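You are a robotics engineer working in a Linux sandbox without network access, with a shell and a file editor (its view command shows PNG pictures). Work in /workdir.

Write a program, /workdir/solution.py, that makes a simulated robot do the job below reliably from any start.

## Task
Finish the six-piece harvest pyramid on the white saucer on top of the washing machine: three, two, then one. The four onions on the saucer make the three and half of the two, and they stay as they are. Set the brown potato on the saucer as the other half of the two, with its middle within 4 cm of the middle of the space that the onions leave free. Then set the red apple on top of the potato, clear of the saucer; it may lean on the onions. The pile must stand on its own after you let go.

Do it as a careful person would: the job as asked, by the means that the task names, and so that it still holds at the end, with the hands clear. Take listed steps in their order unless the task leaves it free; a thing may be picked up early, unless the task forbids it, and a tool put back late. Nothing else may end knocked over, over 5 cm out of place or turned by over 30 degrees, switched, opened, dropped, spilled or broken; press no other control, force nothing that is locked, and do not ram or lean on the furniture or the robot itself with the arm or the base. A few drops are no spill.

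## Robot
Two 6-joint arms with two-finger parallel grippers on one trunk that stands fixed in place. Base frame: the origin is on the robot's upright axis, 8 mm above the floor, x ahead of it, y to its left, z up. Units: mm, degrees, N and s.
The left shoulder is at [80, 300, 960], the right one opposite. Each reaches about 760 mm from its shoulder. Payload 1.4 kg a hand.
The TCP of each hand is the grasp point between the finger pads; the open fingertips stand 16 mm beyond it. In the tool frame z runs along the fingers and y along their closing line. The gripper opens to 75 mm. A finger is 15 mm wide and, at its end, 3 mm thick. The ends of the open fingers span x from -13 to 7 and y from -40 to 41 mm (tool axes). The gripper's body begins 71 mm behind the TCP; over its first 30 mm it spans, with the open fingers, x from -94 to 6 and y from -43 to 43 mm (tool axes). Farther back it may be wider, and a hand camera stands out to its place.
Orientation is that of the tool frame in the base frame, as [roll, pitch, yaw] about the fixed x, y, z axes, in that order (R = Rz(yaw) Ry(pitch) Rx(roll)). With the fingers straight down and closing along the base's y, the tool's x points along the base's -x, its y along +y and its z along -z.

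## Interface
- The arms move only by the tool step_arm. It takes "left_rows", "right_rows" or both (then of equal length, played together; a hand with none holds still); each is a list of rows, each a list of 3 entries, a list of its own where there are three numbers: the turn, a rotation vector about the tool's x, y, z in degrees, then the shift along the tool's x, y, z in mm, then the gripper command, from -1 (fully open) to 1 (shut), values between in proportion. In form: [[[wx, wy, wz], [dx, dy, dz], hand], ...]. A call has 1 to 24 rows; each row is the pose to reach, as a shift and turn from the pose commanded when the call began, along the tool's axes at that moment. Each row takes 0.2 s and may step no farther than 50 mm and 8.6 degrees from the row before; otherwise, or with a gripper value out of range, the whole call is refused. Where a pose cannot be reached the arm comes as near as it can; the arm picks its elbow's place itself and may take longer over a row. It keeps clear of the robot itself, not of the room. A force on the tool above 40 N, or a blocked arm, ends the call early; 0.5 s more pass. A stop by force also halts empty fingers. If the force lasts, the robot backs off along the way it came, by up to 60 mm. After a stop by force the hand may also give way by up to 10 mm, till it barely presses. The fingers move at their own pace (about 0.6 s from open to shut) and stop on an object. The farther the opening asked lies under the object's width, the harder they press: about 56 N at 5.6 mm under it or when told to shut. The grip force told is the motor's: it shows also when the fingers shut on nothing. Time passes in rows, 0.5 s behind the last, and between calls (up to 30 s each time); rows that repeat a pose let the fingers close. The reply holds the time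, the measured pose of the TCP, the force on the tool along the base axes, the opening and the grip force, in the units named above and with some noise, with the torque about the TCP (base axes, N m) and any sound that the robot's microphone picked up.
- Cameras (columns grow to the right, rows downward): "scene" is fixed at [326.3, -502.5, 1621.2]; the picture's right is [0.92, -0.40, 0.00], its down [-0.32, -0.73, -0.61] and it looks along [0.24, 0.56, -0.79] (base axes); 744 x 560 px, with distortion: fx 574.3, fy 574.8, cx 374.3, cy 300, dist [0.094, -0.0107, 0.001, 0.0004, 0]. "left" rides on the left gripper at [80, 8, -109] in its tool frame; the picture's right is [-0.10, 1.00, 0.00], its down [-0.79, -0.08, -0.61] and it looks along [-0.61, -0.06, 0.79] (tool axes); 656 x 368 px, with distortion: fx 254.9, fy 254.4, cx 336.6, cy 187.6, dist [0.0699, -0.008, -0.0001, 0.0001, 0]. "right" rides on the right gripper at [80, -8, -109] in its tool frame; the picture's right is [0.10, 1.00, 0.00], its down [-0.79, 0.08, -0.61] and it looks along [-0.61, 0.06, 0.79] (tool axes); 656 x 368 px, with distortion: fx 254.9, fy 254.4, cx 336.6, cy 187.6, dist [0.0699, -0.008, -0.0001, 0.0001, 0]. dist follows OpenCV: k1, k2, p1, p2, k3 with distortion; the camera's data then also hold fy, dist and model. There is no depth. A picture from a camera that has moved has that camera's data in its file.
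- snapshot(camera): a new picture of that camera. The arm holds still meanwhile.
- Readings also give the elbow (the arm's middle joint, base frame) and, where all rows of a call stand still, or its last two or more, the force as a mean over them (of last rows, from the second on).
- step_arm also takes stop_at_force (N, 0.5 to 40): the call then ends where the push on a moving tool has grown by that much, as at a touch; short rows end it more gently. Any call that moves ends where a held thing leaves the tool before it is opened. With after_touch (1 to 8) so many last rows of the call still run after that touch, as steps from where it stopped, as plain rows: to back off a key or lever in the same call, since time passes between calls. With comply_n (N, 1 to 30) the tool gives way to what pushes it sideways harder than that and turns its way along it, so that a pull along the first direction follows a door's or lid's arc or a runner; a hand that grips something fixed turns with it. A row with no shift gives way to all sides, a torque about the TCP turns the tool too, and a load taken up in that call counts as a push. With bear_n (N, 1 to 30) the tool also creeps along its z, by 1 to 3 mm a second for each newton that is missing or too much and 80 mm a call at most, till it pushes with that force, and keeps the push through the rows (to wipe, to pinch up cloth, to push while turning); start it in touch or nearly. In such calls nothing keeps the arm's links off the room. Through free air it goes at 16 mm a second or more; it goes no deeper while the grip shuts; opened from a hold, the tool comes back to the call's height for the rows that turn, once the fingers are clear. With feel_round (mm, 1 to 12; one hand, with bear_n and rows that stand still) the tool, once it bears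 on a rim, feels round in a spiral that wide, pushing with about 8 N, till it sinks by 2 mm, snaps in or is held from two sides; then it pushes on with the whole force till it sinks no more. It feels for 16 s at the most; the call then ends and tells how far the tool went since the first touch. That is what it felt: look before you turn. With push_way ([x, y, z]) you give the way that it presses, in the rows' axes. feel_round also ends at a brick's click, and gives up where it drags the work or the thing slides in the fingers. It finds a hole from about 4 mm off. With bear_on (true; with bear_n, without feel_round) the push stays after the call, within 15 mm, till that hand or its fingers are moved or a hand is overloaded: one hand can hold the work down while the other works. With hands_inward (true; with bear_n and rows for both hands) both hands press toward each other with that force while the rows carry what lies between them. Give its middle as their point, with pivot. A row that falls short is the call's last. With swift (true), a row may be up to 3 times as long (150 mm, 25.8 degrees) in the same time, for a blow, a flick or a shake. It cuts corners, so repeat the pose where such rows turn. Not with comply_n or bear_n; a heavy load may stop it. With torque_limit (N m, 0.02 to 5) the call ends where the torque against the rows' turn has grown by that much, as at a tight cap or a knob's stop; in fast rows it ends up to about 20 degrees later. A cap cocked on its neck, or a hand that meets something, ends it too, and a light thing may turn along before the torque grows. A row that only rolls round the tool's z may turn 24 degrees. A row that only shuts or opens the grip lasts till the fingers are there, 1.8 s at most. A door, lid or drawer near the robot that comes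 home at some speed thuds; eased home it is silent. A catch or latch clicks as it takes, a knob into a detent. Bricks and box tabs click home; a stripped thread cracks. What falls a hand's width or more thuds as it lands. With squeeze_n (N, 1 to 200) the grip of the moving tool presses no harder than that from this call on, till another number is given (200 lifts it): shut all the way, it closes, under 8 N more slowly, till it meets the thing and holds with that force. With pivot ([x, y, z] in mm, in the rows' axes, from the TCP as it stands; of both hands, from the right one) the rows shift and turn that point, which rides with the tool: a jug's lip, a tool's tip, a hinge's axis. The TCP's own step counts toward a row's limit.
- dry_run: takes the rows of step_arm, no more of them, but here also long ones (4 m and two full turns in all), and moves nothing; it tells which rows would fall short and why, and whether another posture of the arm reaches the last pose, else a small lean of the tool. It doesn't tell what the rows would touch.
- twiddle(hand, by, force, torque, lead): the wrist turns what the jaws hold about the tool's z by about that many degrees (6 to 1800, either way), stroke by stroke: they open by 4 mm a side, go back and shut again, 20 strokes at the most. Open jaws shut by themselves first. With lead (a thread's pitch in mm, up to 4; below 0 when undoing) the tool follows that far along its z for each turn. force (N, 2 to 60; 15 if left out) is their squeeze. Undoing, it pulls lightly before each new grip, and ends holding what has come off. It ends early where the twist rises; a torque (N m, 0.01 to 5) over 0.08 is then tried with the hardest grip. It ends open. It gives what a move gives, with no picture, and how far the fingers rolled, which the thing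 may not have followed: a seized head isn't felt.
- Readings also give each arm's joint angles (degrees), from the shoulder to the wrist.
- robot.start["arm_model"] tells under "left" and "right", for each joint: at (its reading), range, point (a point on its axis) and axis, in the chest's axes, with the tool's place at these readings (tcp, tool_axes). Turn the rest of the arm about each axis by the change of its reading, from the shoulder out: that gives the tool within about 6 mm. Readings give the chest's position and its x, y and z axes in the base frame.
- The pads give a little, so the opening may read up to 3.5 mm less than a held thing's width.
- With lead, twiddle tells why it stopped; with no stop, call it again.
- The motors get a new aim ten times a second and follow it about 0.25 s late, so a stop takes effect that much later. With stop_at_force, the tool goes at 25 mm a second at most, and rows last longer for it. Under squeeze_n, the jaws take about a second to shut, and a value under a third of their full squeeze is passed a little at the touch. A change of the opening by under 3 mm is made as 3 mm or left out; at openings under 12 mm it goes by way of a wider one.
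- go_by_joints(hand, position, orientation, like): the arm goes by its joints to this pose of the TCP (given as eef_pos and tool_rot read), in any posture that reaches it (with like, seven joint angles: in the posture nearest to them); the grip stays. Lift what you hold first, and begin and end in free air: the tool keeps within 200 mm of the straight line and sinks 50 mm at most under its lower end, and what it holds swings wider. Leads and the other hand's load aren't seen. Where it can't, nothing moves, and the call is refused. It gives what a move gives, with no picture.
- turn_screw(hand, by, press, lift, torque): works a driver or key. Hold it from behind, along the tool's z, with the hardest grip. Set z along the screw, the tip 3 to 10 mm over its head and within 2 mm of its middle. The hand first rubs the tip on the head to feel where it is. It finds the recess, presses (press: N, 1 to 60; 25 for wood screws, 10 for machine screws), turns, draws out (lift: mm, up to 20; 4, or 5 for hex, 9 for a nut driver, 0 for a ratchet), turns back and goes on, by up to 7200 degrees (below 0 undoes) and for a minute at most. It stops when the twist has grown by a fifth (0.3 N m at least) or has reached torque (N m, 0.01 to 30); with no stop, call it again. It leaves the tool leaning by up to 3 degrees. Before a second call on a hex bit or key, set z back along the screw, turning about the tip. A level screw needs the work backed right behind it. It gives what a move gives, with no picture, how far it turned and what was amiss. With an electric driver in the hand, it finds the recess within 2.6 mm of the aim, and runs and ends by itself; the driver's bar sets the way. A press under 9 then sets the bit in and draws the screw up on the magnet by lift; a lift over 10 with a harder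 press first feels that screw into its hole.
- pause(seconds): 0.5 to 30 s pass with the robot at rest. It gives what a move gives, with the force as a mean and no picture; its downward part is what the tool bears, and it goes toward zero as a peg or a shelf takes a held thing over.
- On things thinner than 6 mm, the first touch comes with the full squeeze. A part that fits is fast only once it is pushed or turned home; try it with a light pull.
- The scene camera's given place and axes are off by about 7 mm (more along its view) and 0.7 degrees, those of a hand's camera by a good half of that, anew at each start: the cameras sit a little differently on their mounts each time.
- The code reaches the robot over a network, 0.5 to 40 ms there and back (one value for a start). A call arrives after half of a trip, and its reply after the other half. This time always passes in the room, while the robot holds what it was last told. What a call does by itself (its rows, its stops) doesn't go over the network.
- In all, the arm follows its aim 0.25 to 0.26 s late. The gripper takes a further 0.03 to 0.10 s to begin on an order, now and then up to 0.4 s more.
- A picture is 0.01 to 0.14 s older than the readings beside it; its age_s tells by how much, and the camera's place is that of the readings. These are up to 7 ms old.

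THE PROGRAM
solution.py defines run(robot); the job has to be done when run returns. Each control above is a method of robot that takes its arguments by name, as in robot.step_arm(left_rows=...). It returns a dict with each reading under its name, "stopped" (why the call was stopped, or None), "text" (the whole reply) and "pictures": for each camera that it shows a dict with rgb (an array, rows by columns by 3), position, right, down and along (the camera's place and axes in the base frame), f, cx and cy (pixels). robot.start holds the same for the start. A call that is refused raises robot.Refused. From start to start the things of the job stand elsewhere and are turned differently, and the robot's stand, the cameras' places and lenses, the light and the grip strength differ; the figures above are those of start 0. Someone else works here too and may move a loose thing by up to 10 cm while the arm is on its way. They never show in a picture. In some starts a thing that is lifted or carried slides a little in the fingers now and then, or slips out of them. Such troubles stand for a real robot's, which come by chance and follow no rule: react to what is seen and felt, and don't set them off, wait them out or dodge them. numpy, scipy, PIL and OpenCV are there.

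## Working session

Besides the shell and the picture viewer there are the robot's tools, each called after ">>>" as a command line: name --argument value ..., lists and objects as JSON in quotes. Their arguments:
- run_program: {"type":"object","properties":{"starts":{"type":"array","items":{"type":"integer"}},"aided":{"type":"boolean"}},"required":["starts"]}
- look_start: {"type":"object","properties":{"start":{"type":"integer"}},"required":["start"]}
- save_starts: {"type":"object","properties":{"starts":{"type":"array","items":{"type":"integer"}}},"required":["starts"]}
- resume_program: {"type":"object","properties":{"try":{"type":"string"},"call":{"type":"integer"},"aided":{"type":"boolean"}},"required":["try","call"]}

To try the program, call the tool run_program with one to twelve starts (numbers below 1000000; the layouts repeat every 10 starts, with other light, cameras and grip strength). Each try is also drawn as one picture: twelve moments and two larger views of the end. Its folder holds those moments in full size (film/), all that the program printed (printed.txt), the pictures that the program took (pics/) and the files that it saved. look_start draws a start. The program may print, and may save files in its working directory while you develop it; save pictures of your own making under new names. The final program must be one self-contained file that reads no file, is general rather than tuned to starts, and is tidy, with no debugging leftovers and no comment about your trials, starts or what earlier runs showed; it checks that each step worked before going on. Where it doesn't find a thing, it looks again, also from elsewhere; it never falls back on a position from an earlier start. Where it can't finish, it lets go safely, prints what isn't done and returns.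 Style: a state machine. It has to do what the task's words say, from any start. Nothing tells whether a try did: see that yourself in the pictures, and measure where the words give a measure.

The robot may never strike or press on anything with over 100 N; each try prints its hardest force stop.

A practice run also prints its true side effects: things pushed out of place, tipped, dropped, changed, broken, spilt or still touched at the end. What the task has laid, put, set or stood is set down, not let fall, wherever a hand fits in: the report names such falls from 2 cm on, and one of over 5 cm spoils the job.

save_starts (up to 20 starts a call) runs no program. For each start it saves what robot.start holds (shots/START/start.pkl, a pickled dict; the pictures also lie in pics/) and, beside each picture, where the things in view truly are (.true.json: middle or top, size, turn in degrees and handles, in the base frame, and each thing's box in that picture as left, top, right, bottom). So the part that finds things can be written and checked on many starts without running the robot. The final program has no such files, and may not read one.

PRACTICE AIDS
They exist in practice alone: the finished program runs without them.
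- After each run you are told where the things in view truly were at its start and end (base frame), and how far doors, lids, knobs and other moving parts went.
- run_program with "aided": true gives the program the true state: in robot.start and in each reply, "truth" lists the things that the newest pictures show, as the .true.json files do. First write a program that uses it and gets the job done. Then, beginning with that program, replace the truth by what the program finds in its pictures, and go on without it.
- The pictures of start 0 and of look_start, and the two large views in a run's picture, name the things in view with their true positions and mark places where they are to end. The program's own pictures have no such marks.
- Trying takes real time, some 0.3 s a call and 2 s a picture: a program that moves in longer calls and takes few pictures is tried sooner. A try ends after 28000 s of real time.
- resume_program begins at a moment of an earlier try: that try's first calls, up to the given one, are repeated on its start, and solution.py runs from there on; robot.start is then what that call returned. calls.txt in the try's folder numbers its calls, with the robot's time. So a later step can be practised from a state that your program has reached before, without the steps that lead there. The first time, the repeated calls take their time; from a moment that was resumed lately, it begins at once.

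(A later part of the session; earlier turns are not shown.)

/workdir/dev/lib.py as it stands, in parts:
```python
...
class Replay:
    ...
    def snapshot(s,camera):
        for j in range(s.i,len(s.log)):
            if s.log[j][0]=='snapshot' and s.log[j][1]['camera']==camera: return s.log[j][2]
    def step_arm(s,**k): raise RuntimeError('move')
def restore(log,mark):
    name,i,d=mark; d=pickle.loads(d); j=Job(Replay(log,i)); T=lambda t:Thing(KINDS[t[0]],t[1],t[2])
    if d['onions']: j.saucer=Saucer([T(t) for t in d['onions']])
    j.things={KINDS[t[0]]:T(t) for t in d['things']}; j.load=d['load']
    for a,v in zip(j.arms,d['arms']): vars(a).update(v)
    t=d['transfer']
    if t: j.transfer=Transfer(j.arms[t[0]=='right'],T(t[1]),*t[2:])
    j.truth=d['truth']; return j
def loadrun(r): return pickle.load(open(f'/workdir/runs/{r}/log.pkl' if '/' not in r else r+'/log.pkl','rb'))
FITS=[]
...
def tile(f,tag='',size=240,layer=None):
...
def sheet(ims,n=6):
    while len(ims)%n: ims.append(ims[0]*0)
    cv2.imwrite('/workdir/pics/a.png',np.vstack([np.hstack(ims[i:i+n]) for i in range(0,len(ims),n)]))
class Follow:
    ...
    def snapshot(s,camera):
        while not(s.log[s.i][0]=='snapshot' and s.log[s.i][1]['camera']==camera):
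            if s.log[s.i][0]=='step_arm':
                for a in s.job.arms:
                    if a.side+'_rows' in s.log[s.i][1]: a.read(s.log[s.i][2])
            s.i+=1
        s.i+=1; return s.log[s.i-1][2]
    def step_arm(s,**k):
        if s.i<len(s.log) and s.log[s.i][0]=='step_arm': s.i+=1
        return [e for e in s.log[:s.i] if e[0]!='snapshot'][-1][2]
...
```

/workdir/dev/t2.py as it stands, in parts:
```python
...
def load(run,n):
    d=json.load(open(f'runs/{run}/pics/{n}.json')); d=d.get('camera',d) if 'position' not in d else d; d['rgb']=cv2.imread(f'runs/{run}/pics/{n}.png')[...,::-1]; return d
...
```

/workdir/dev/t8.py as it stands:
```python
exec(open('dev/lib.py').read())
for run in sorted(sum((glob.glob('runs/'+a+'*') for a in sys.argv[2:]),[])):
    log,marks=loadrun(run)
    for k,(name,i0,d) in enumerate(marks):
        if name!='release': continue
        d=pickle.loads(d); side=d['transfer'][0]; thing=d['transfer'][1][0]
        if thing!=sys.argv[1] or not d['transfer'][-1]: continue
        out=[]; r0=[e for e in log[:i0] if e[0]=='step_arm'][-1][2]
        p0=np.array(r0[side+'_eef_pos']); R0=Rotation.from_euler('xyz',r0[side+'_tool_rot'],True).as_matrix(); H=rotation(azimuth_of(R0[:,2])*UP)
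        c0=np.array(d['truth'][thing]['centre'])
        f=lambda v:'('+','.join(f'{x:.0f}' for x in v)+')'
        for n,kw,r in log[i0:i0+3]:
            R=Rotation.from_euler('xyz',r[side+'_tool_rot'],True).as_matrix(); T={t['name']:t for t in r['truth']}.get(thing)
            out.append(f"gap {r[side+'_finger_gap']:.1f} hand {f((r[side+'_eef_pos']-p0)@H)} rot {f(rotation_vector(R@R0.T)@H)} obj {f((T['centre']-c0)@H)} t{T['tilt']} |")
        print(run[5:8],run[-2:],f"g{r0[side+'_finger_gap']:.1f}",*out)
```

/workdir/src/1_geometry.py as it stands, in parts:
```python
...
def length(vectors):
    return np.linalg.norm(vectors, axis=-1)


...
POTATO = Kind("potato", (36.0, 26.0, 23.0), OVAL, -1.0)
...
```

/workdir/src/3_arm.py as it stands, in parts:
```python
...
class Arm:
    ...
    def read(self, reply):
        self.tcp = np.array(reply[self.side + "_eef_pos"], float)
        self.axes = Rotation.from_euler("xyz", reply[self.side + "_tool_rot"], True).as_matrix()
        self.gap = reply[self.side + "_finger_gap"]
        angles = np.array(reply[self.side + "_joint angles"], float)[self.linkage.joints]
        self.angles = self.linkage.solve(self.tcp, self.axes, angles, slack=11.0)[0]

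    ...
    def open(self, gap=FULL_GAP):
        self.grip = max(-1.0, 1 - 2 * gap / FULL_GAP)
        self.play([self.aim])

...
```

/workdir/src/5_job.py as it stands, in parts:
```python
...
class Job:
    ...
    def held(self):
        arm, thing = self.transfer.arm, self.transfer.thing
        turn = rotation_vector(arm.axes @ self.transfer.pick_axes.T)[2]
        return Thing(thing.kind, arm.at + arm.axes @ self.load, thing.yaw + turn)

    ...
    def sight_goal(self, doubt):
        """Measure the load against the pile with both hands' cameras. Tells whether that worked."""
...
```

```bash
cd /workdir && sed -i "s/ or not d\['transfer'\]\[-1\]: continue/: continue/" dev/t8.py && python3 dev/t8.py apple 012 013 015 | sed 's/ rot ([^)]*)//g; s/-0/0/g'; cat > dev/t9.py <<'E'
exec(open('dev/lib.py').read())
for run in sorted(sum((glob.glob('runs/'+a+'*') for a in sys.argv[1:]),[])):
    log,marks=loadrun(run); out=[]; last=None
    rel=[i for n,i,d in marks if n=='release' and pickle.loads(d)['transfer'][1][0]=='potato']
    if not rel: continue
    S=np.array([t for t in log[0][2]['truth'] if t['name']=='pot saucer'][0]['centre'])
    end=[i for n,i,d in marks if n=='lower' and i>rel[-1] and pickle.loads(d)['transfer'][-1]]+[len(log)]
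    for i in range(rel[-1]-1,end[0]):
        T={t['name']:t for t in log[i][2].get('truth',[])}.get('potato')
        if T:
            s=f"{(T['centre']-S).astype(int).tolist()} y{T['yaw']:.0f} t{T['tilt']}"
            if s!=last: out.append(f"{i-rel[-1]}:{s}")
            last=s
    print(run[5:8],run[-2:],*out)
E
python3 dev/t9.py 012 013 015; python3 -c "
import pickle;l,_=pickle.load(open('/workdir/runs/015_start52/log.pkl','rb'));print([t for t in l[39][2]['truth'] if t['name']=='potato']);print(l[39][2]['text'][:900])"
```

```text
012 40 g62.9 gap 74.8 hand (-1,0,-2) obj (0,0,-1) t0 | gap 74.8 hand (-53,0,30) obj (0,0,-1) t0 | gap 74.8 hand (-53,0,30) obj (0,0,-1) t0 |
012 40 g61.9 gap 73.9 hand (0,-1,0) obj (2,0,-1) t0 | gap 73.9 hand (-58,-1,24) obj (2,0,-1) t0 | gap 73.9 hand (-58,-1,24) obj (2,0,-1) t0 |
012 41 g66.9 gap 74.7 hand (0,-1,0) obj (1,0,-1) t0 | gap 74.7 hand (-52,0,34) obj (1,0,-1) t0 | gap 74.7 hand (-52,0,34) obj (1,0,-1) t0 |
012 41 g64.5 gap 74.4 hand (0,-1,0) obj (2,0,-1) t0 | gap 74.4 hand (-57,0,31) obj (2,0,-1) t0 | gap 74.4 hand (-57,0,31) obj (2,0,-1) t0 |
012 42 g65.2 gap 75.0 hand (0,-1,0) obj (2,1,0) t0 | gap 75.0 hand (-55,-1,33) obj (2,1,0) t0 | gap 75.0 hand (-55,0,33) obj (2,1,0) t0 |
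012 43 g61.9 gap 74.2 hand (0,0,0) obj (3,1,0) t0 | gap 74.2 hand (-48,-1,44) obj (3,1,0) t0 | gap 74.2 hand (-48,-1,44) obj (3,1,0) t0 |
012 44 g66.2 gap 74.9 hand (2,-1,2) obj (1,0,-1) t0 | gap 74.9 hand (-53,0,33) obj (1,0,-1) t0 | gap 74.9 hand (-53,0,32) obj (1,0,-1) t0 |
012 44 g63.0 gap 74.9 hand (0,0,0) obj (4,0,0) t0 | gap 74.9 hand (-49,0,44) obj (4,0,0) t0 | gap 74.9 hand (-49,0,44) obj (4,0,0) t0 |
012 45 g63.8 gap 74.8 hand (0,0,1) obj (0,0,0) t0 | gap 74.8 hand (-49,-2,36) obj (0,0,0) t0 | gap 74.8 hand (-49,-2,36) obj (0,0,0) t0 |
012 46 g63.6 gap 74.8 hand (0,0,0) obj (4,1,0) t0 | gap 74.8 hand (-48,0,43) obj (4,1,0) t0 | gap 74.8 hand (-48,0,43) obj (4,1,0) t0 |
012 47 g64.4 gap 75.1 hand (0,0,0) obj (0,0,0) t0 | gap 75.1 hand (-49,1,41) obj (0,0,0) t0 | gap 75.1 hand (-49,1,41) obj (0,0,0) t0 |
012 48 g67.0 gap 74.9 hand (0,0,0) obj (0,0,0) t0 | gap 74.9 hand (-54,2,24) obj (0,0,0) t0 | gap 74.9 hand (-54,2,24) obj (0,0,0) t0 |
012 48 g61.7 gap 73.9 hand (-3,0,-6) obj (2,3,-1) t1 | gap 73.9 hand (-57,1,32) obj (2,3,-1) t1 | gap 73.9 hand (-57,1,31) obj (2,3,-1) t1 |
012 49 g66.5 gap 74.9 hand (0,0,0) obj (0,-1,0) t0 | gap 74.9 hand (-44,1,45) obj (0,-1,0) t0 | gap 74.9 hand (-44,1,45) obj (0,-1,0) t0 |
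013 50 g61.9 gap 74.9 hand (0,-1,0) obj (2,-1,0) t0 | gap 74.9 hand (-48,1,34) obj (2,-1,0) t0 | gap 74.9 hand (-48,1,34) obj (2,-1,0) t0 |
013 50 g66.1 gap 74.9 hand (0,0,1) obj (-1,-4,-1) t6 | gap 74.9 hand (-46,-2,42) obj (-273,-173,-146) t138 | gap 74.9 hand (-46,-2,42) obj (-370,-704,-885) t110 |
013 51 g66.8 gap 74.8 hand (0,0,0) obj (1,-1,0) t0 | gap 74.8 hand (-47,1,40) obj (1,-1,0) t0 | gap 74.8 hand (-47,1,39) obj (1,-1,0) t0 |
013 51 g64.7 gap 74.8 hand (0,-1,1) obj (3,0,0) t0 | gap 74.8 hand (-52,2,33) obj (3,0,0) t0 | gap 74.8 hand (-52,2,33) obj (3,0,0) t0 |
013 52 g66.7 gap 74.6 hand (0,0,0) obj (-151,48,-70) t121 | gap 74.6 hand (-49,-2,36) obj (-207,104,-74) t0 | gap 74.6 hand (-50,-1,35) obj (-207,104,-74) t0 |
013 52 g62.4 gap 74.9 hand (-2,1,-3) obj (-144,-97,-73) t133 | gap 74.9 hand (-44,2,48) obj (-1227,-86,-922) t107 | gap 74.9 hand (-44,2,47) obj (-1258,-285,-922) t94 |
013 53 g63.5 gap 75.0 hand (0,0,0) obj (0,0,0) t0 | gap 75.0 hand (-44,0,47) obj (0,0,0) t0 | gap 75.0 hand (-44,0,47) obj (0,0,0) t0 |
013 54 g66.5 gap 74.5 hand (0,0,-1) obj (0,0,0) t0 | gap 74.5 hand (-51,0,29) obj (0,0,0) t0 | gap 74.5 hand (-51,0,29) obj (0,0,0) t0 |
013 54 g62.7 gap 74.9 hand (-2,0,-6) obj (0,0,0) t0 | gap 74.9 hand (-46,0,42) obj (0,0,0) t0 | gap 74.9 hand (-46,0,42) obj (0,0,0) t0 |
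013 55 g63.1 gap 74.9 hand (-1,2,-2) obj (0,0,0) t1 | gap 74.9 hand (-53,2,40) obj (0,0,0) t1 | gap 74.9 hand (-53,2,39) obj (0,0,0) t1 |
013 56 g65.5 gap 75.0 hand (0,0,0) obj (1,0,0) t0 | gap 75.0 hand (-41,0,49) obj (1,0,0) t0 | gap 75.0 hand (-41,0,49) obj (1,0,0) t0 |
013 57 g61.8 gap 74.8 hand (0,-1,0) obj (1,-1,-1) t0 | gap 74.8 hand (-40,0,48) obj (1,-1,-1) t0 | gap 74.8 hand (-40,0,48) obj (1,-1,-1) t0 |
013 58 g66.8 gap 75.0 hand (0,0,0) obj (1,-1,0) t0 | gap 75.0 hand (-51,-1,32) obj (1,-1,0) t0 | gap 75.0 hand (-51,-1,32) obj (1,-1,0) t0 |
013 58 g63.8 gap 74.5 hand (1,0,0) obj (2,-1,-1) t0 | gap 74.5 hand (-54,-1,35) obj (2,-1,-1) t0 | gap 74.5 hand (-54,-1,34) obj (2,-1,-1) t0 |
013 59 g66.6 gap 74.6 hand (0,0,0) obj (1,-1,-1) t0 | gap 74.6 hand (-47,1,45) obj (1,-1,-1) t0 | gap 74.6 hand (-47,0,45) obj (1,-1,-1) t0 |
015 50 g61.9 gap 67.9 hand (0,0,0) obj (2,-1,-1) t0 | gap 74.9 hand (0,0,0) obj (2,-1,-1) t0 | gap 74.9 hand (-44,0,41) obj (2,-1,-1) t0 |
015 50 g66.8 gap 72.8 hand (2,0,3) obj (1,-1,-1) t0 | gap 72.8 hand (2,0,3) obj (1,-1,-1) t0 | gap 72.8 hand (-49,-1,44) obj (1,-1,-1) t0 |
015 52 g66.7 gap 71.8 hand (0,-1,-1) obj (1,-2,-1) t2 | gap 74.9 hand (0,-1,0) obj (1,-3,-1) t3 | gap 74.9 hand (-49,-1,48) obj (-12,-33,-20) t40 |
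015 52 g58.6 gap 64.6 hand (0,0,0) obj (0,0,0) t51 | gap 74.9 hand (0,0,0) obj (0,0,0) t51 | gap 74.9 hand (-47,-2,35) obj (0,0,0) t51 |
015 55 g63.5 gap 69.5 hand (0,1,0) obj (0,0,0) t0 | gap 74.9 hand (1,1,2) obj (0,0,0) t0 | gap 74.9 hand (-48,1,45) obj (0,0,0) t0 |
015 60 g63.3 gap 69.2 hand (1,0,1) obj (0,0,-1) t0 | gap 75.1 hand (1,0,1) obj (0,0,-1) t0 | gap 75.1 hand (-48,0,38) obj (0,0,-1) t0 |
015 60 g65.1 gap 70.3 hand (5,1,10) obj (4,-1,-1) t0 | gap 75.1 hand (4,1,12) obj (4,-1,-1) t0 | gap 75.1 hand (-47,2,45) obj (4,-1,-1) t0 |
015 61 g66.8 gap 72.8 hand (2,0,2) obj (0,0,-1) t0 | gap 72.8 hand (2,0,2) obj (0,0,-1) t0 | gap 72.8 hand (-42,-1,45) obj (0,0,-1) t0 |
015 61 g65.0 gap 70.0 hand (1,0,1) obj (1,0,-1) t0 | gap 75.0 hand (4,0,5) obj (1,0,-1) t0 | gap 75.0 hand (-49,-1,43) obj (1,0,-1) t0 |
015 62 g66.7 gap 71.8 hand (1,0,2) obj (2,-1,0) t0 | gap 74.8 hand (5,0,6) obj (2,-1,0) t0 | gap 74.8 hand (-44,0,42) obj (2,-1,0) t0 |
015 68 g66.7 gap 72.6 hand (1,0,2) obj (0,0,0) t0 | gap 72.6 hand (1,0,2) obj (0,0,0) t0 | gap 72.6 hand (-46,1,37) obj (0,0,0) t0 |
012 40 -1:[-49, 38, 38] y-35 t4 0:[-47, 38, 37] y-34 t0 69:[-13, 33, 37] y-54 t0 70:[-10, 32, 37] y-59 t0 71:[-6, 31, 37] y-66 t0 72:[-5, 31, 37] y-66 t0
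012 41 -1:[-52, 35, 38] y-33 t3 0:[-51, 35, 37] y-32 t0
012 42 -1:[-45, 36, 38] y-38 t5 0:[-43, 36, 37] y-37 t0
012 43 -1:[-49, 34, 38] y-24 t4 0:[-49, 32, 37] y-25 t0
012 44 -1:[-53, 36, 37] y-10 t0
012 45 -1:[-46, 33, 38] y165 t3 0:[-45, 32, 37] y164 t0
012 46 -1:[-41, 44, 37] y-27 t1 0:[-41, 44, 37] y-28 t0
012 47 -1:[-39, 35, 37] y-178 t1 0:[-39, 35, 37] y-178 t0 1:[-39, 35, 37] y-180 t0
012 48 -1:[-50, 34, 38] y-36 t50 0:[-50, 33, 38] y-36 t48
012 49 -1:[-36, 35, 37] y170 t1 0:[-36, 36, 37] y170 t0 1:[-39, 33, 37] y-180 t0
013 50 -1:[-52, 36, 38] y-34 t1 0:[-52, 36, 37] y-33 t0
013 51 -1:[-53, 34, 37] y-34 t0
013 52 -1:[-47, 34, 38] y-41 t3 0:[-47, 32, 37] y-42 t0
013 53 -1:[-47, 39, 38] y-23 t3 0:[-47, 38, 37] y-24 t0
013 54 -1:[-53, 38, 37] y-10 t1 0:[-53, 38, 37] y-10 t0
013 55 -1:[-44, 34, 37] y163 t0 0:[-47, 30, 40] y163 t12 1:[-52, 20, 39] y159 t41 2:[-58, 19, 38] y159 t48
013 56 -1:[-44, 45, 37] y-36 t1 0:[-43, 45, 37] y-36 t0
013 57 -1:[-47, 40, 37] y167 t0 0:[-46, 39, 37] y167 t0
013 58 -1:[-51, 35, 38] y-38 t1 0:[-51, 35, 37] y-38 t0
013 59 -1:[-47, 35, 38] y178 t2 0:[-47, 35, 37] y178 t0
015 50 -1:[-50, 34, 39] y-35 t3 0:[-50, 34, 37] y-35 t0
015 52 -1:[-48, 36, 38] y-42 t4 0:[-48, 35, 37] y-42 t0 1:[-45, 41, 40] y-36 t15 2:[-37, 43, 40] y-41 t32
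015 55 -1:[-52, 37, 37] y153 t0
015 60 -1:[-50, 34, 39] y-35 t5 0:[-49, 33, 37] y-34 t0
015 61 -1:[-46, 34, 38] y-20 t1 0:[-46, 34, 37] y-20 t0
015 62 -1:[-47, 36, 38] y-41 t4 0:[-46, 35, 37] y-42 t0 1:[-44, 41, 39] y-37 t14 2:[-45, 37, 37] y-35 t0
015 68 -1:[-48, 38, 37] y-31 t1 0:[-48, 38, 37] y-30 t0
[{'name': 'potato', 'centre': [570.0, 39.0, 907.0], 'size': [73.0, 52.0, 46.0], 'yaw': -36.0, 'tilt': 15, 'foot_top_z': [876.0, 937.0]}]
t: 42.4
left_eef_pos: [576.7, 35.5, 902.1]
left_tool_rot: [-179.3, 57.6, 159.5]
left_contact_force: [-0.4, -0.4, 0.1]
left_mean force: [0.76, -0.49, 0.97]
left_wrist_torque: [0.03, 0.09, -0.01]
left_finger_gap: 68.2
left_grasp_force: 0.1
left_joint angles: [28.5, 35.5, 0.0, 93.3, -6.2, 96.1, 4.3]
left_elbow: [212.0, 216.9, 1174.9]
right_eef_pos: [492.2, -156.4, 1052.4]
right_tool_rot: [179.2, 46.6, -112.3]
right_contact_force: [-4.9, 0.0, -2.8]
right_mean force: [-5.68, -0.47, -3.11]
right_wrist_torque: [-0.05, -0.03, 0.0]
right_finger_gap: 74.9
right_grasp_force: 0.1
right_joint angles: [8.3, 23.7, 0.0, 65.8, 63.1, 50.8, -49.8]
right_elbow: [185.1, -282.0, 1201.7]
left joints allow a turn about the tool's z of: [120.0, -110.0]
chest position: [0.1, -0.1, 960.0]
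chest axes: [[1.0, 0.0, 0.0], [0.0, 1.0, 0.0], [0.0, 0.0, 1.0]]
```

```bash
cd /workdir && sed -n 33,42p runs/015_start52/calls.txt | cut -c1-200; cat > solution.py <<'E'
import numpy as np
def show(tag,r):
    T={t['name']:t for t in r.get('truth',[])}; p=T.get('potato')
    print(tag,r.get('t'),r.get('left_finger_gap'),r.get('left_eef_pos'),p and (p['centre'],p['yaw'],p['tilt']))
def run(robot):
    show('start',robot.start)
    for gap in (56.6,68.1):
        g=1-2*gap/75
        show(gap,robot.step_arm(left_rows=[[[0,0,0],[0,0,0],g]]))
    for k in range(3): show('pause',robot.pause(seconds=1.0))
    robot.snapshot(camera='left'); robot.snapshot(camera='right')
    show(75,robot.step_arm(left_rows=[[[0,0,0],[0,0,0],-1]]))
    for k in range(2): show('pause',robot.pause(seconds=1.0))
E
```

```text
33 38.6 s step_arm
34 39.3 s step_arm
35 40.0 s step_arm
36 40.7 s step_arm
37 40.7 s snapshot
38 41.5 s step_arm
39 42.4 s step_arm
40 44.5 s step_arm
41 45.5 s step_arm
42 49.2 s step_arm
```

>>> resume_program --try "015_start52" --call 37 --aided true

```text
start 52: the program ran to its end; ended at 51 s after 10 calls; force stops 0; side effects: none; picture: runs/016_start52/film.png
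truly, at the start (base frame, mm): potato middle [654.0, 238.0, 876.0], turned -75.0 degrees; pot saucer middle [615.0, -2.0, 867.0], turned 6.0 degrees; apple middle [694.0, -234.0, 884.0], turned 1.0 degrees; onion middle [584.0, -40.0, 908.0], turned 6.0 degrees; onion middle [626.0, 60.0, 908.0], turned 6.0 degrees; onion middle [639.0, -61.0, 908.0], turned 6.0 degrees; walnut middle [726.0, 176.0, 869.0], turned 6.0 degrees; onion middle [636.0, 0.0, 908.0], turned 6.0 degrees
truly, at the end (base frame, mm): potato middle [555.0, 48.0, 908.0], turned -21.0 degrees; pot saucer middle [615.0, -2.0, 867.0], turned 6.0 degrees; apple middle [694.0, -234.0, 884.0], turned 1.0 degrees; onion middle [631.0, 65.0, 908.0], turned -8.0 degrees; onion middle [584.0, -40.0, 908.0], turned 6.0 degrees; onion middle [636.0, 0.0, 908.0], turned 6.0 degrees; onion middle [639.0, -61.0, 908.0], turned 6.0 degrees; walnut middle [726.0, 176.0, 869.0], turned 6.0 degrees; washer water tap middle [963.0, 157.0, 970.0], turned to 90.0 degrees (shut 0.0, open 90.0)
truly, parts that move: washer water tap turns from 0 (shut) to 90 (open) degrees: 90 at the start, 90 to 90 on the way, 90 at the end
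start 40.7 51.1 [573.9, 36.9, 899.5] ([567.0, 34.0, 905.0], -42.0, 4)
56.6 41.5 56.2 [576.1, 35.9, 901.7] ([567.0, 33.0, 904.0], -42.0, 0)
68.1 42.4 68.2 [576.6, 35.4, 902.0] ([571.0, 37.0, 906.0], -37.0, 11)
pause 43.9 68.2 [576.6, 35.4, 902.1] ([555.0, 48.0, 908.0], -21.0, 42)
pause 45.4 68.2 [576.6, 35.4, 902.1] ([555.0, 48.0, 908.0], -21.0, 42)
pause 46.9 68.2 [576.6, 35.4, 902.1] ([555.0, 48.0, 908.0], -21.0, 42)
75 47.8 74.9 [577.0, 35.7, 902.0] ([555.0, 48.0, 908.0], -21.0, 42)
pause 49.3 74.9 [577.0, 35.7, 902.0] ([555.0, 48.0, 908.0], -21.0, 42)
pause 50.9 74.9 [577.0, 35.7, 902.0] ([555.0, 48.0, 908.0], -21.0, 42)
```

```bash
cd /workdir && ls runs/016_start52/pics runs/016_start52/film; python3 -c "
import cv2,glob,numpy as np
f=sorted(glob.glob('runs/016_start52/pics/*.png'))[-2:]
ims=[cv2.resize(cv2.convertScaleAbs(cv2.imread(x)[::-1,::-1],alpha=1.5),None,fx=1.6,fy=1.6) for x in f]; cv2.imwrite('pics/a.png',np.vstack(ims))"
```

```text
runs/016_start52/film:
00_0s.png
01_6s.png
02_6s.png
03_15s.png
04_23s.png
05_30s.png
06_30s.png
07_36s.png
08_41s.png
09_47s.png
10_47s.png
11_51s.png

runs/016_start52/pics:
044_left.json
044_left.png
051_left.json
051_left.png
052_right.json
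052_right.png
```

View /workdir/pics/a.png

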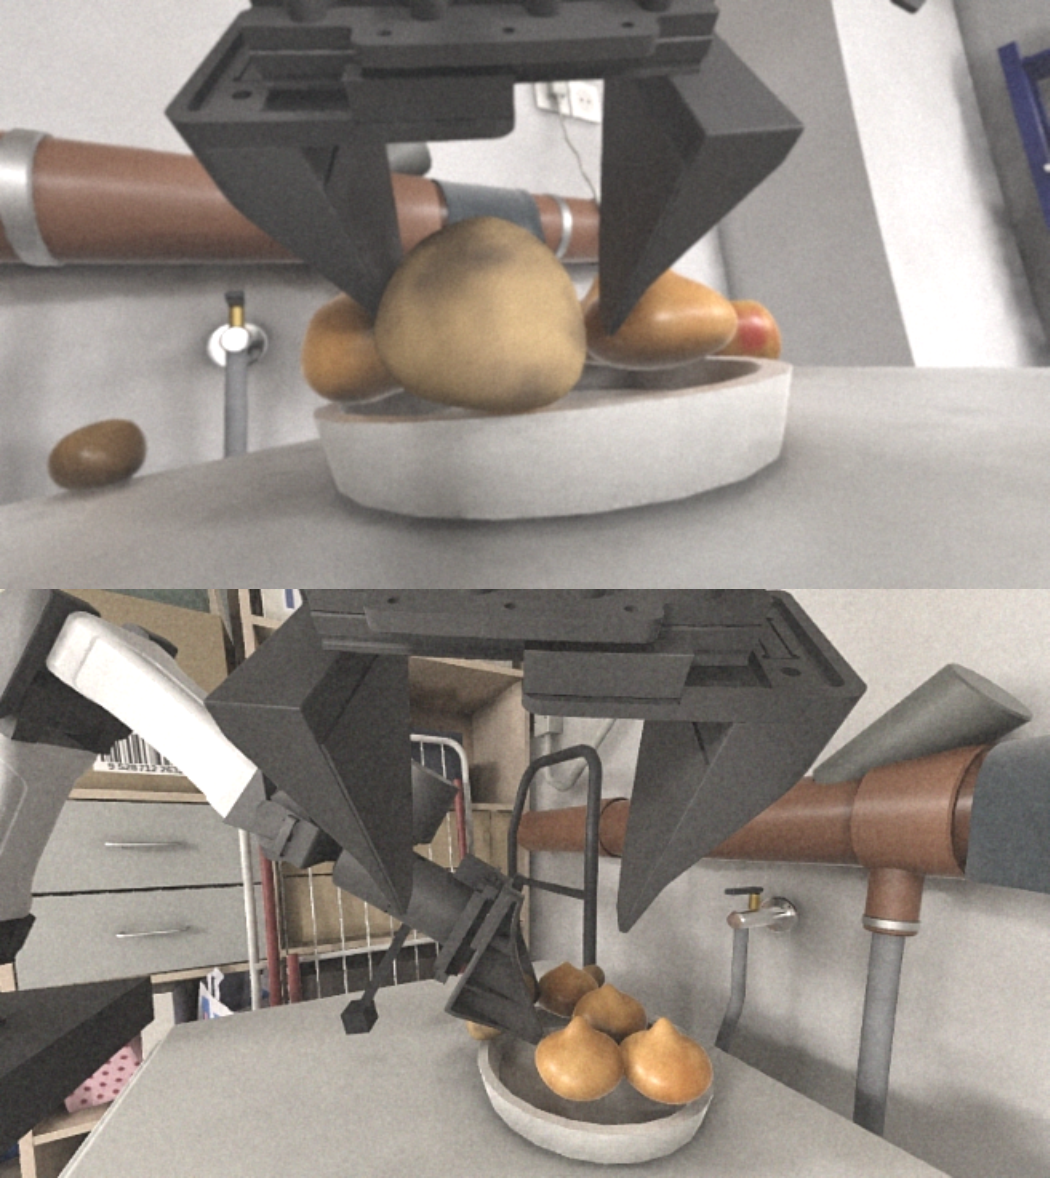

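```bash
cd /workdir && cat > solution.py <<'E'
import numpy as np, time
def show(tag,r):
    T=r.get('truth',[]); 
    print(tag,r.get('t'),r.get('left_finger_gap'),*[(np.int32(p['centre']).tolist(),int(p['yaw']),p['tilt']) for p in T if p['name']=='potato' or p['name']=='onion' and p['centre'][1]>50])
def run(robot):
    for gap in (56.6,60,63.5,67):
        g=1-2*gap/75
        show(gap,robot.step_arm(left_rows=[[[0,0,0],[0,0,0],g]]))
        for k in range(3): time.sleep(.12); show(' snap',robot.snapshot(camera='left'))
        show(' pause',robot.pause(seconds=2.0))
E
```

```text
(no output)
```

>>> resume_program --try "015_start52" --call 37 --aided true

```text
start 52: the program ran to its end; ended at 56 s after 20 calls; force stops 0; side effects: none; picture: runs/017_start52/film.png
truly, at the start (base frame, mm): potato middle [654.0, 238.0, 876.0], turned -75.0 degrees; pot saucer middle [615.0, -2.0, 867.0], turned 6.0 degrees; apple middle [694.0, -234.0, 884.0], turned 1.0 degrees; onion middle [584.0, -40.0, 908.0], turned 6.0 degrees; onion middle [626.0, 60.0, 908.0], turned 6.0 degrees; onion middle [639.0, -61.0, 908.0], turned 6.0 degrees; walnut middle [726.0, 176.0, 869.0], turned 6.0 degrees; onion middle [636.0, 0.0, 908.0], turned 6.0 degrees
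truly, at the end (base frame, mm): potato middle [578.0, 38.0, 905.0], turned -34.0 degrees; pot saucer middle [615.0, -2.0, 867.0], turned 6.0 degrees; apple middle [694.0, -234.0, 884.0], turned 1.0 degrees; onion middle [629.0, 63.0, 908.0], turned -1.0 degrees; onion middle [584.0, -40.0, 908.0], turned 6.0 degrees; onion middle [636.0, 0.0, 908.0], turned 6.0 degrees; onion middle [639.0, -61.0, 908.0], turned 6.0 degrees; walnut middle [726.0, 176.0, 869.0], turned 6.0 degrees; washer water tap middle [963.0, 157.0, 970.0], turned to 90.0 degrees (shut 0.0, open 90.0)
truly, parts that move: washer water tap turns from 0 (shut) to 90 (open) degrees: 90 at the start, 90 to 90 on the way, 90 at the end
56.6 41.7 56.2 ([567, 33, 904], -42, 0) ([626, 60, 908], 7, 0)
 snap None None ([567, 33, 904], -42, 0) ([626, 60, 908], 6, 0)
 snap None None ([567, 33, 904], -42, 0) ([626, 60, 908], 6, 0)
 snap None None ([567, 33, 904], -42, 0) ([626, 60, 908], 6, 0)
 pause 44.6 56.2 ([567, 33, 904], -42, 0) ([626, 60, 908], 6, 0)
60 45.3 60.0 ([567, 33, 904], -42, 0) ([627, 61, 908], 4, 0)
 snap None None ([567, 33, 904], -42, 0) ([627, 61, 908], 4, 0)
 snap None None ([567, 33, 904], -42, 0) ([627, 61, 908], 4, 0)
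 snap None None ([567, 33, 904], -42, 0) ([627, 61, 908], 4, 0)
 pause 48.2 60.0 ([567, 33, 904], -42, 0) ([627, 61, 908], 4, 0)
63.5 49.4 63.1 ([569, 35, 907], -37, 12) ([628, 62, 908], 1, 0)
 snap None None ([565, 33, 909], -37, 3) ([628, 62, 908], 1, 0)
 snap None None ([566, 32, 908], -37, 4) ([628, 62, 908], 1, 0)
 snap None None ([568, 32, 908], -37, 8) ([628, 62, 908], 1, 0)
 pause 52.3 63.1 ([562, 30, 904], -41, 0) ([628, 62, 908], 1, 0)
67 53.5 67.2 ([578, 38, 905], -34, 48) ([629, 63, 908], -1, 0)
 snap None None ([578, 38, 905], -34, 48) ([629, 63, 908], -1, 0)
 snap None None ([578, 38, 905], -34, 48) ([629, 63, 908], -1, 0)
 snap None None ([578, 38, 905], -34, 48) ([629, 63, 908], -1, 0)
 pause 56.4 67.2 ([578, 38, 905], -34, 48) ([629, 63, 908], -1, 0)
```

```bash
cd /workdir && cat > dev/t10.py <<'E'
exec(open('dev/lib.py').read())
for run in sorted(sum((glob.glob('runs/'+a+'*') for a in sys.argv[1:]),[])):
    log,marks=loadrun(run)
    O=[t for t in log[0][2]['truth'] if t['name'] in('onion','pot saucer')]
    for k,(name,i0,d) in enumerate(marks):
        if name!='release': continue
        d=pickle.loads(d); side=d['transfer'][0]; thing=d['transfer'][1][0]
        if thing!='potato' or not d['transfer'][-1]: continue
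        def moved_(i):
            out=[]
            for t in log[i][2].get('truth',[]):
                if t['name'] in('onion','pot saucer'):
                    o=min(O,key=lambda o:length(np.subtract(o['centre'],t['centre']))); dd=length(np.subtract(o['centre'],t['centre']))
                    if dd>0 or o['yaw']!=t['yaw']: out.append(f"{t['name'][0]}{dd:.0f}/{t['yaw']-o['yaw']:.0f}")
            return ','.join(out) or '-'
        r=log[i0][2]; R=Rotation.from_euler('xyz',r[side+'_tool_rot'],True).as_matrix(); tcp=d['truth']['potato']['centre']-R@d['load']
        cl=[]
        for s in(1,-1):
            tip=tcp+np.array([[x,s*(34+3),z] for x,z in((6,16),(-10,12),(-20,-5))])@R.T
            cl.append(min(length(tip-o['centre']).min()-30 for o in O if o['name']=='onion'))
        print(run[5:8],run[-2:],'clear at 68',np.array(cl),'load',d['load'],[moved_(i) for i in (i0-1,i0,i0+1,i0+2,i0+6)])
E
python3 dev/t10.py 012 013 015
```

```text
012 40 clear at 68 [7.6 5.8] load [4.7 0.3 3.7] ['-', '-', '-', '-', '-']
012 41 clear at 68 [5.5 4.2] load [ 5.8 -0.7 -0.4] ['o59/0', 'o59/0', 'o59/0', 'o59/0', '-']
012 42 clear at 68 [2.2 8. ] load [4.4 0.  6.7] ['o1/0,o1/0', 'o1/0,o1/0', 'o1/0,o1/0', 'o1/0,o1/0', 'o1/0,o1/0']
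012 43 clear at 68 [10.4  7.8] load [-0.  -0.1  6.9] ['-', '-', '-', '-', '-']
012 44 clear at 68 [ 9.8 11. ] load [1.1 0.2 4.2] ['-', '-', '-', '-', '-']
012 45 clear at 68 [7.2 2.8] load [-2.4  1.   2.7] ['-', '-', '-', '-', '-']
012 46 clear at 68 [6.2 6.9] load [ 1.3 -0.9  2.8] ['o1/0', 'o1/0', 'o1/0', 'o1/0', 'o1/0']
012 47 clear at 68 [ 3.6 -4. ] load [2.6 1.7 2.9] ['-', '-', '-', '-', '-']
012 48 clear at 68 [14.8 19.7] load [-6.3 -1.1  0.4] ['-', '-', 'o1/0', 'o1/0', '-']
012 48 clear at 68 [6.2 9.6] load [3.8 1.  5.9] ['o1/0', 'o1/0', 'o1/0', 'o1/0', '-']
012 49 clear at 68 [-7.9  4.3] load [  4.1  -0.3 -10.6] ['o1/1,o1/0', 'o1/1,o1/0', 'o2/6,o1/1,o1/0', 'o2/6,o1/1,o1/0', 'o1/1,o2/6,o1/0']
013 50 clear at 68 [11.9  6.1] load [ 3.7 -0.2  4.6] ['-', '-', '-', '-', '-']
013 51 clear at 68 [9.5 5. ] load [ 2.7 -0.   1.4] ['o59/0', 'o59/0', 'o59/0', 'o59/0', '-']
013 52 clear at 68 [1.3 6.5] load [ 1.9 -0.6  3.1] ['-', '-', '-', '-', '-']
013 53 clear at 68 [10.7 11.6] load [-2.  -0.9  5.8] ['-', '-', '-', '-', '-']
013 54 clear at 68 [11.5 13.7] load [ 1.6 -0.4  6.4] ['-', '-', '-', '-', '-']
013 55 clear at 68 [-1.5  1.3] load [3.5 1.2 1.4] ['-', 'o4/-5,o1/0', 'o4/-5,o2/-6,o1/-1', 'o4/-5,o2/-6,o1/-1', 'o2/-6,o1/-1']
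013 56 clear at 68 [ 4.9 10.4] load [ 4.3 -0.4  6. ] ['-', 'o1/0', 'o1/0', 'o1/0', 'o1/0']
013 57 clear at 68 [7.2 6.3] load [3.6 0.4 2.2] ['-', '-', '-', '-', '-']
013 58 clear at 68 [ 8.7 10.4] load [-6.   0.  -0.3] ['-', 'o1/0', 'o1/0', 'o1/0', '-']
013 59 clear at 68 [10.7  3.4] load [-1.2  1.4  3. ] ['-', 'o1/0', 'o1/0', 'o1/0', 'o1/0']
015 50 clear at 68 [8.9 2.7] load [5.4 0.2 4.7] ['-', '-', '-', '-', '-']
015 52 clear at 68 [0.7 7.6] load [ 2.2 -0.7  0.8] ['-', 'o0/1', 'o4/-7,o1/0', 'o4/-7', 'o4/-7']
015 55 clear at 68 [ 7.9 10.6] load [-2.1  0.3 -0.3] ['-', '-', '-', '-', '-']
015 60 clear at 68 [10.1  3.3] load [7.5 0.3 7.2] ['-', '-', '-', '-', '-']
015 61 clear at 68 [5.9 4.7] load [ 2.1 -0.9  4.5] ['o59/0', 'o59/0', 'o59/0', 'o59/0', '-']
015 62 clear at 68 [2.4 9.6] load [-1.  -1.4  2.1] ['-', '-', 'o2/-8', 'o4/-7', 'o4/-7']
015 68 clear at 68 [ 3.5 11.1] load [ 0.4 -0.7  3.7] ['-', '-', 'o1/2', 'o1/2', 'o1/2']
```

```bash
cd /workdir && cat dev/show.py dev/ev3.py; cat > dev/t11.py <<'E'
exec(open('dev/lib.py').read())
log,marks=loadrun('015_start52')
ims=[]
for i in (63,78,64,79):
    p=list(log[i][2]['pictures'].values())[0]; im=cv2.convertScaleAbs(np.asarray(p['rgb'])[::-1,::-1,::-1],alpha=1.4)
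    ims.append(cv2.resize(im[118:,180:500],None,fx=1.8,fy=1.8))
sheet(ims,2)
E
python3 dev/t11.py
```

```text
# usage: show.py run:state:k[:fit indices] ...
exec(open('/workdir/dev/lib.py').read())
ims=[]; cache={}
for a in sys.argv[1:]:
    r,n,k,*w=a.split(':'); r=sorted(glob.glob(f'/workdir/runs/*_start{r}'))[-1]
    if r not in cache: cache={r:loadrun(r)}
    log,marks=cache[r]; j,res=replay(log,[m for m in marks if m[0].startswith(n)][int(k)])
    ims+=[tile(f,a[:7]+k+'.'+str(i)) for i,f in enumerate(FITS) if not w or str(i) in w[0].split(',')]
sheet(ims,5)
# replay the sight sequences with carried-over drift
exec(open('/workdir/dev/lib.py').read())
import os
def sequences(prefixes):
    S=[]
    for r in sorted(sum([glob.glob('/workdir/runs/'+a+'*') for a in prefixes],[])):
        log,marks=loadrun(r); seq=[]
        for k,m in enumerate(marks):
            if m[0]=='sight_goal':
                seq.append(([log[0]]+log[m[1]:m[1]+3],(m[0],1,m[2])))
                if marks[k-1][0]=='lower': S.append((r[-2:],seq)); seq=[]
            elif m[0]!='lower': seq=[]
    return [s for s in S if not(s[0]=='40' and pickle.loads(s[1][0][1][2])['transfer'][1][0]=='apple')]
def ev(S,doubts=((17,17,8),4.,2.5),show=True):
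    E={'apple':[],'potato':[]}
    for tag,seq in S:
        prev=None; o=[]
        for (log,m),d in zip(seq,doubts):
            j=restore(log,m); FITS.clear()
            if globals().get("FLAT") and j.transfer.thing.kind is APPLE: j.things[POTATO].at[2]=j.saucer.potato_place[2]
            if prev: j.transfer.arm.drift,j.load=prev
            ok=j.sight_goal(d); prev=j.transfer.arm.drift,j.load; h=j.held(); t=j.truth; c=lambda n:np.array(t[n]['centre'])
            e=h.at-j.things[POTATO].at-(c('apple')-c('potato')) if h.kind is APPLE else h.at-j.saucer.middle-(c('potato')-c('pot saucer')-14*UP)
            o.append(np.r_[e@rotation(azimuth_of(j.transfer.place_axes[:,2])*UP),ok*1+2*bool(FITS[-1]['r'] and FITS[-1]['r'].share>.25 and FITS[-1]['v'] is not FITS[0]['v'])])
        E[h.kind.name].append(o)
        if show: print(tag,h.kind.name[0],j.transfer.arm.side[0],*o)
    for k,v in E.items(): v=np.array(v)[...,:3]; print(k,'mean',*v.mean(0),'sd',*v.std(0),'max',*np.abs(v).max(0))
if __name__=='__main__' and len(sys.argv)>1: ev(sequences(sys.argv[1:]))
```

View /workdir/pics/a.png

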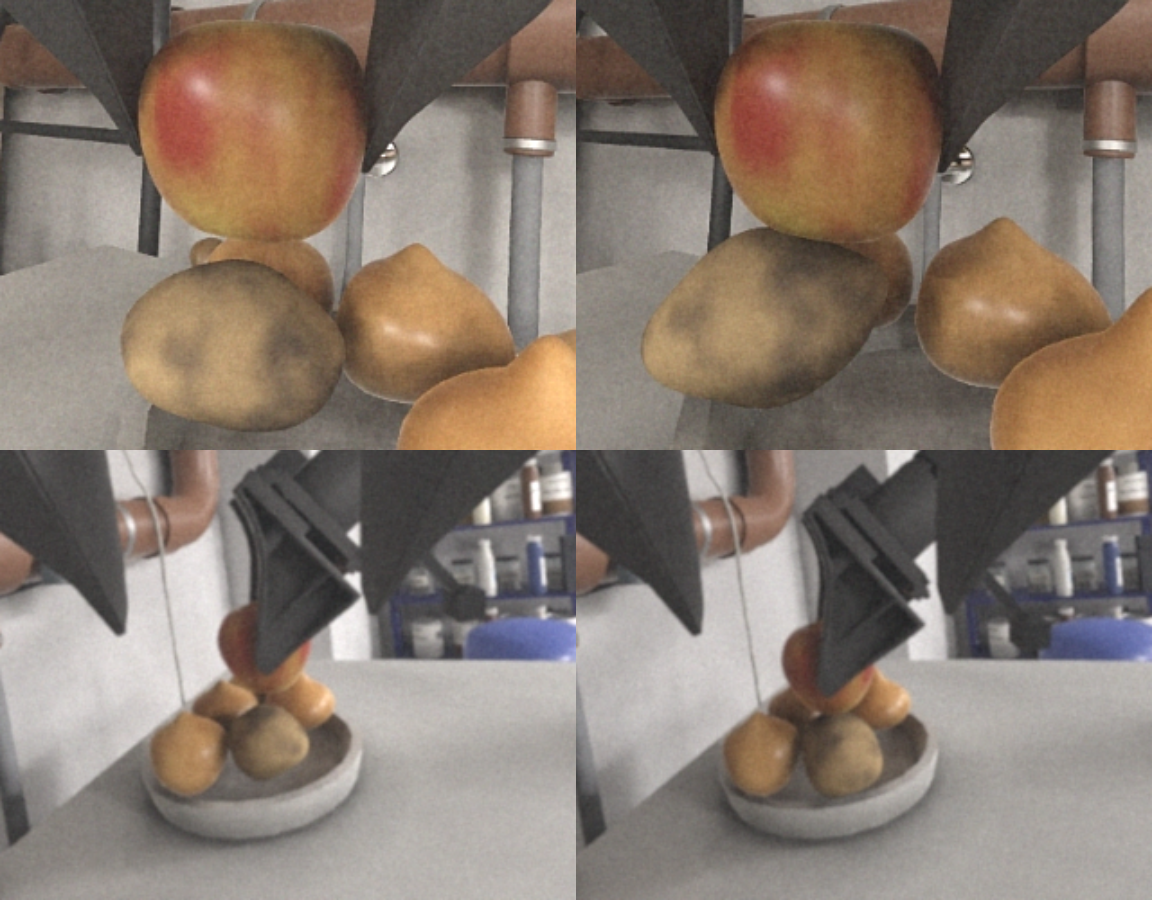

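```bash
cd /workdir && cat > dev/t11.py <<'E'
exec(open('dev/lib.py').read())
log,marks=loadrun('015_start52')
m=[m for m in marks if m[0]=='sight_goal']
ims=[]
for d in (2.5,4.,6.):
    j=restore(log,m[4]); FITS.clear(); print(j.held().at-j.things[POTATO].at); j.sight_goal(d); print(d,j.held().at-j.things[POTATO].at)
    for f in FITS: print('   ',f['r'] and (f['r'].shift,f['r'].turn,round(f['r'].share,2)))
    ims+=[tile(f) for f in FITS[1:6]]
sheet(ims,5)
E
python3 dev/t11.py
```

```text
[ 5.6  4.8 51.5]
2.5 [ 2.  -1.7 48.3]
    (array([-0. , -0. , -0.3]), array([-0.,  0.,  0.]), np.float64(1.0))
    (array([0.2, 5.3, 2.1]), array([ 2.5, -0.4,  1.7]), np.float64(0.32))
    (array([0.6, 0.7, 0.4]), array([ 0. , -0. ,  0.1]), np.float64(0.4))
    (array([-27.6,   6.2,  -5.4]), array([-0.7,  0.6, -1. ]), np.float64(0.3))
    (array([0.2, 0.3, 0.2]), array([-0.,  0.,  0.]), np.float64(0.6))
    (array([-1.6, -5. ,  8.3]), array([0., 0., 0.]), np.float64(0.31))
[ 5.6  4.8 51.5]
4.0 [ 2.  -1.9 48.3]
    (array([-0. , -0. , -0.3]), array([-0.,  0.,  0.]), np.float64(1.0))
    (array([0.1, 5.6, 2.2]), array([ 2.6, -0.7,  1.9]), np.float64(0.33))
    (array([0.7, 0.6, 0.6]), array([ 0., -0.,  0.]), np.float64(0.4))
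    (array([-27.5,   6.2,  -5.4]), array([-0.7,  0.7, -0.9]), np.float64(0.3))
    (array([0.2, 0.3, 0.2]), array([0., 0., 0.]), np.float64(0.6))
    (array([-1.8, -5.1,  8.5]), array([ 0.,  0., -0.]), np.float64(0.31))
[ 5.6  4.8 51.5]
6.0 [ 2.  -1.8 48.2]
    (array([-0. , -0. , -0.3]), array([-0.,  0.,  0.]), np.float64(1.0))
    (array([0.3, 5.7, 2.2]), array([ 2.7, -0.6,  1.9]), np.float64(0.32))
    (array([0.7, 0.6, 0.4]), array([-0. , -0. ,  0.1]), np.float64(0.4))
    (array([-27.5,   6.2,  -5.4]), array([-0.7,  0.7, -0.9]), np.float64(0.3))
    (array([0.2, 0.3, 0.2]), array([0., 0., 0.]), np.float64(0.6))
    (array([-1.7, -5.1,  8.4]), array([0., 0., 0.]), np.float64(0.31))
```

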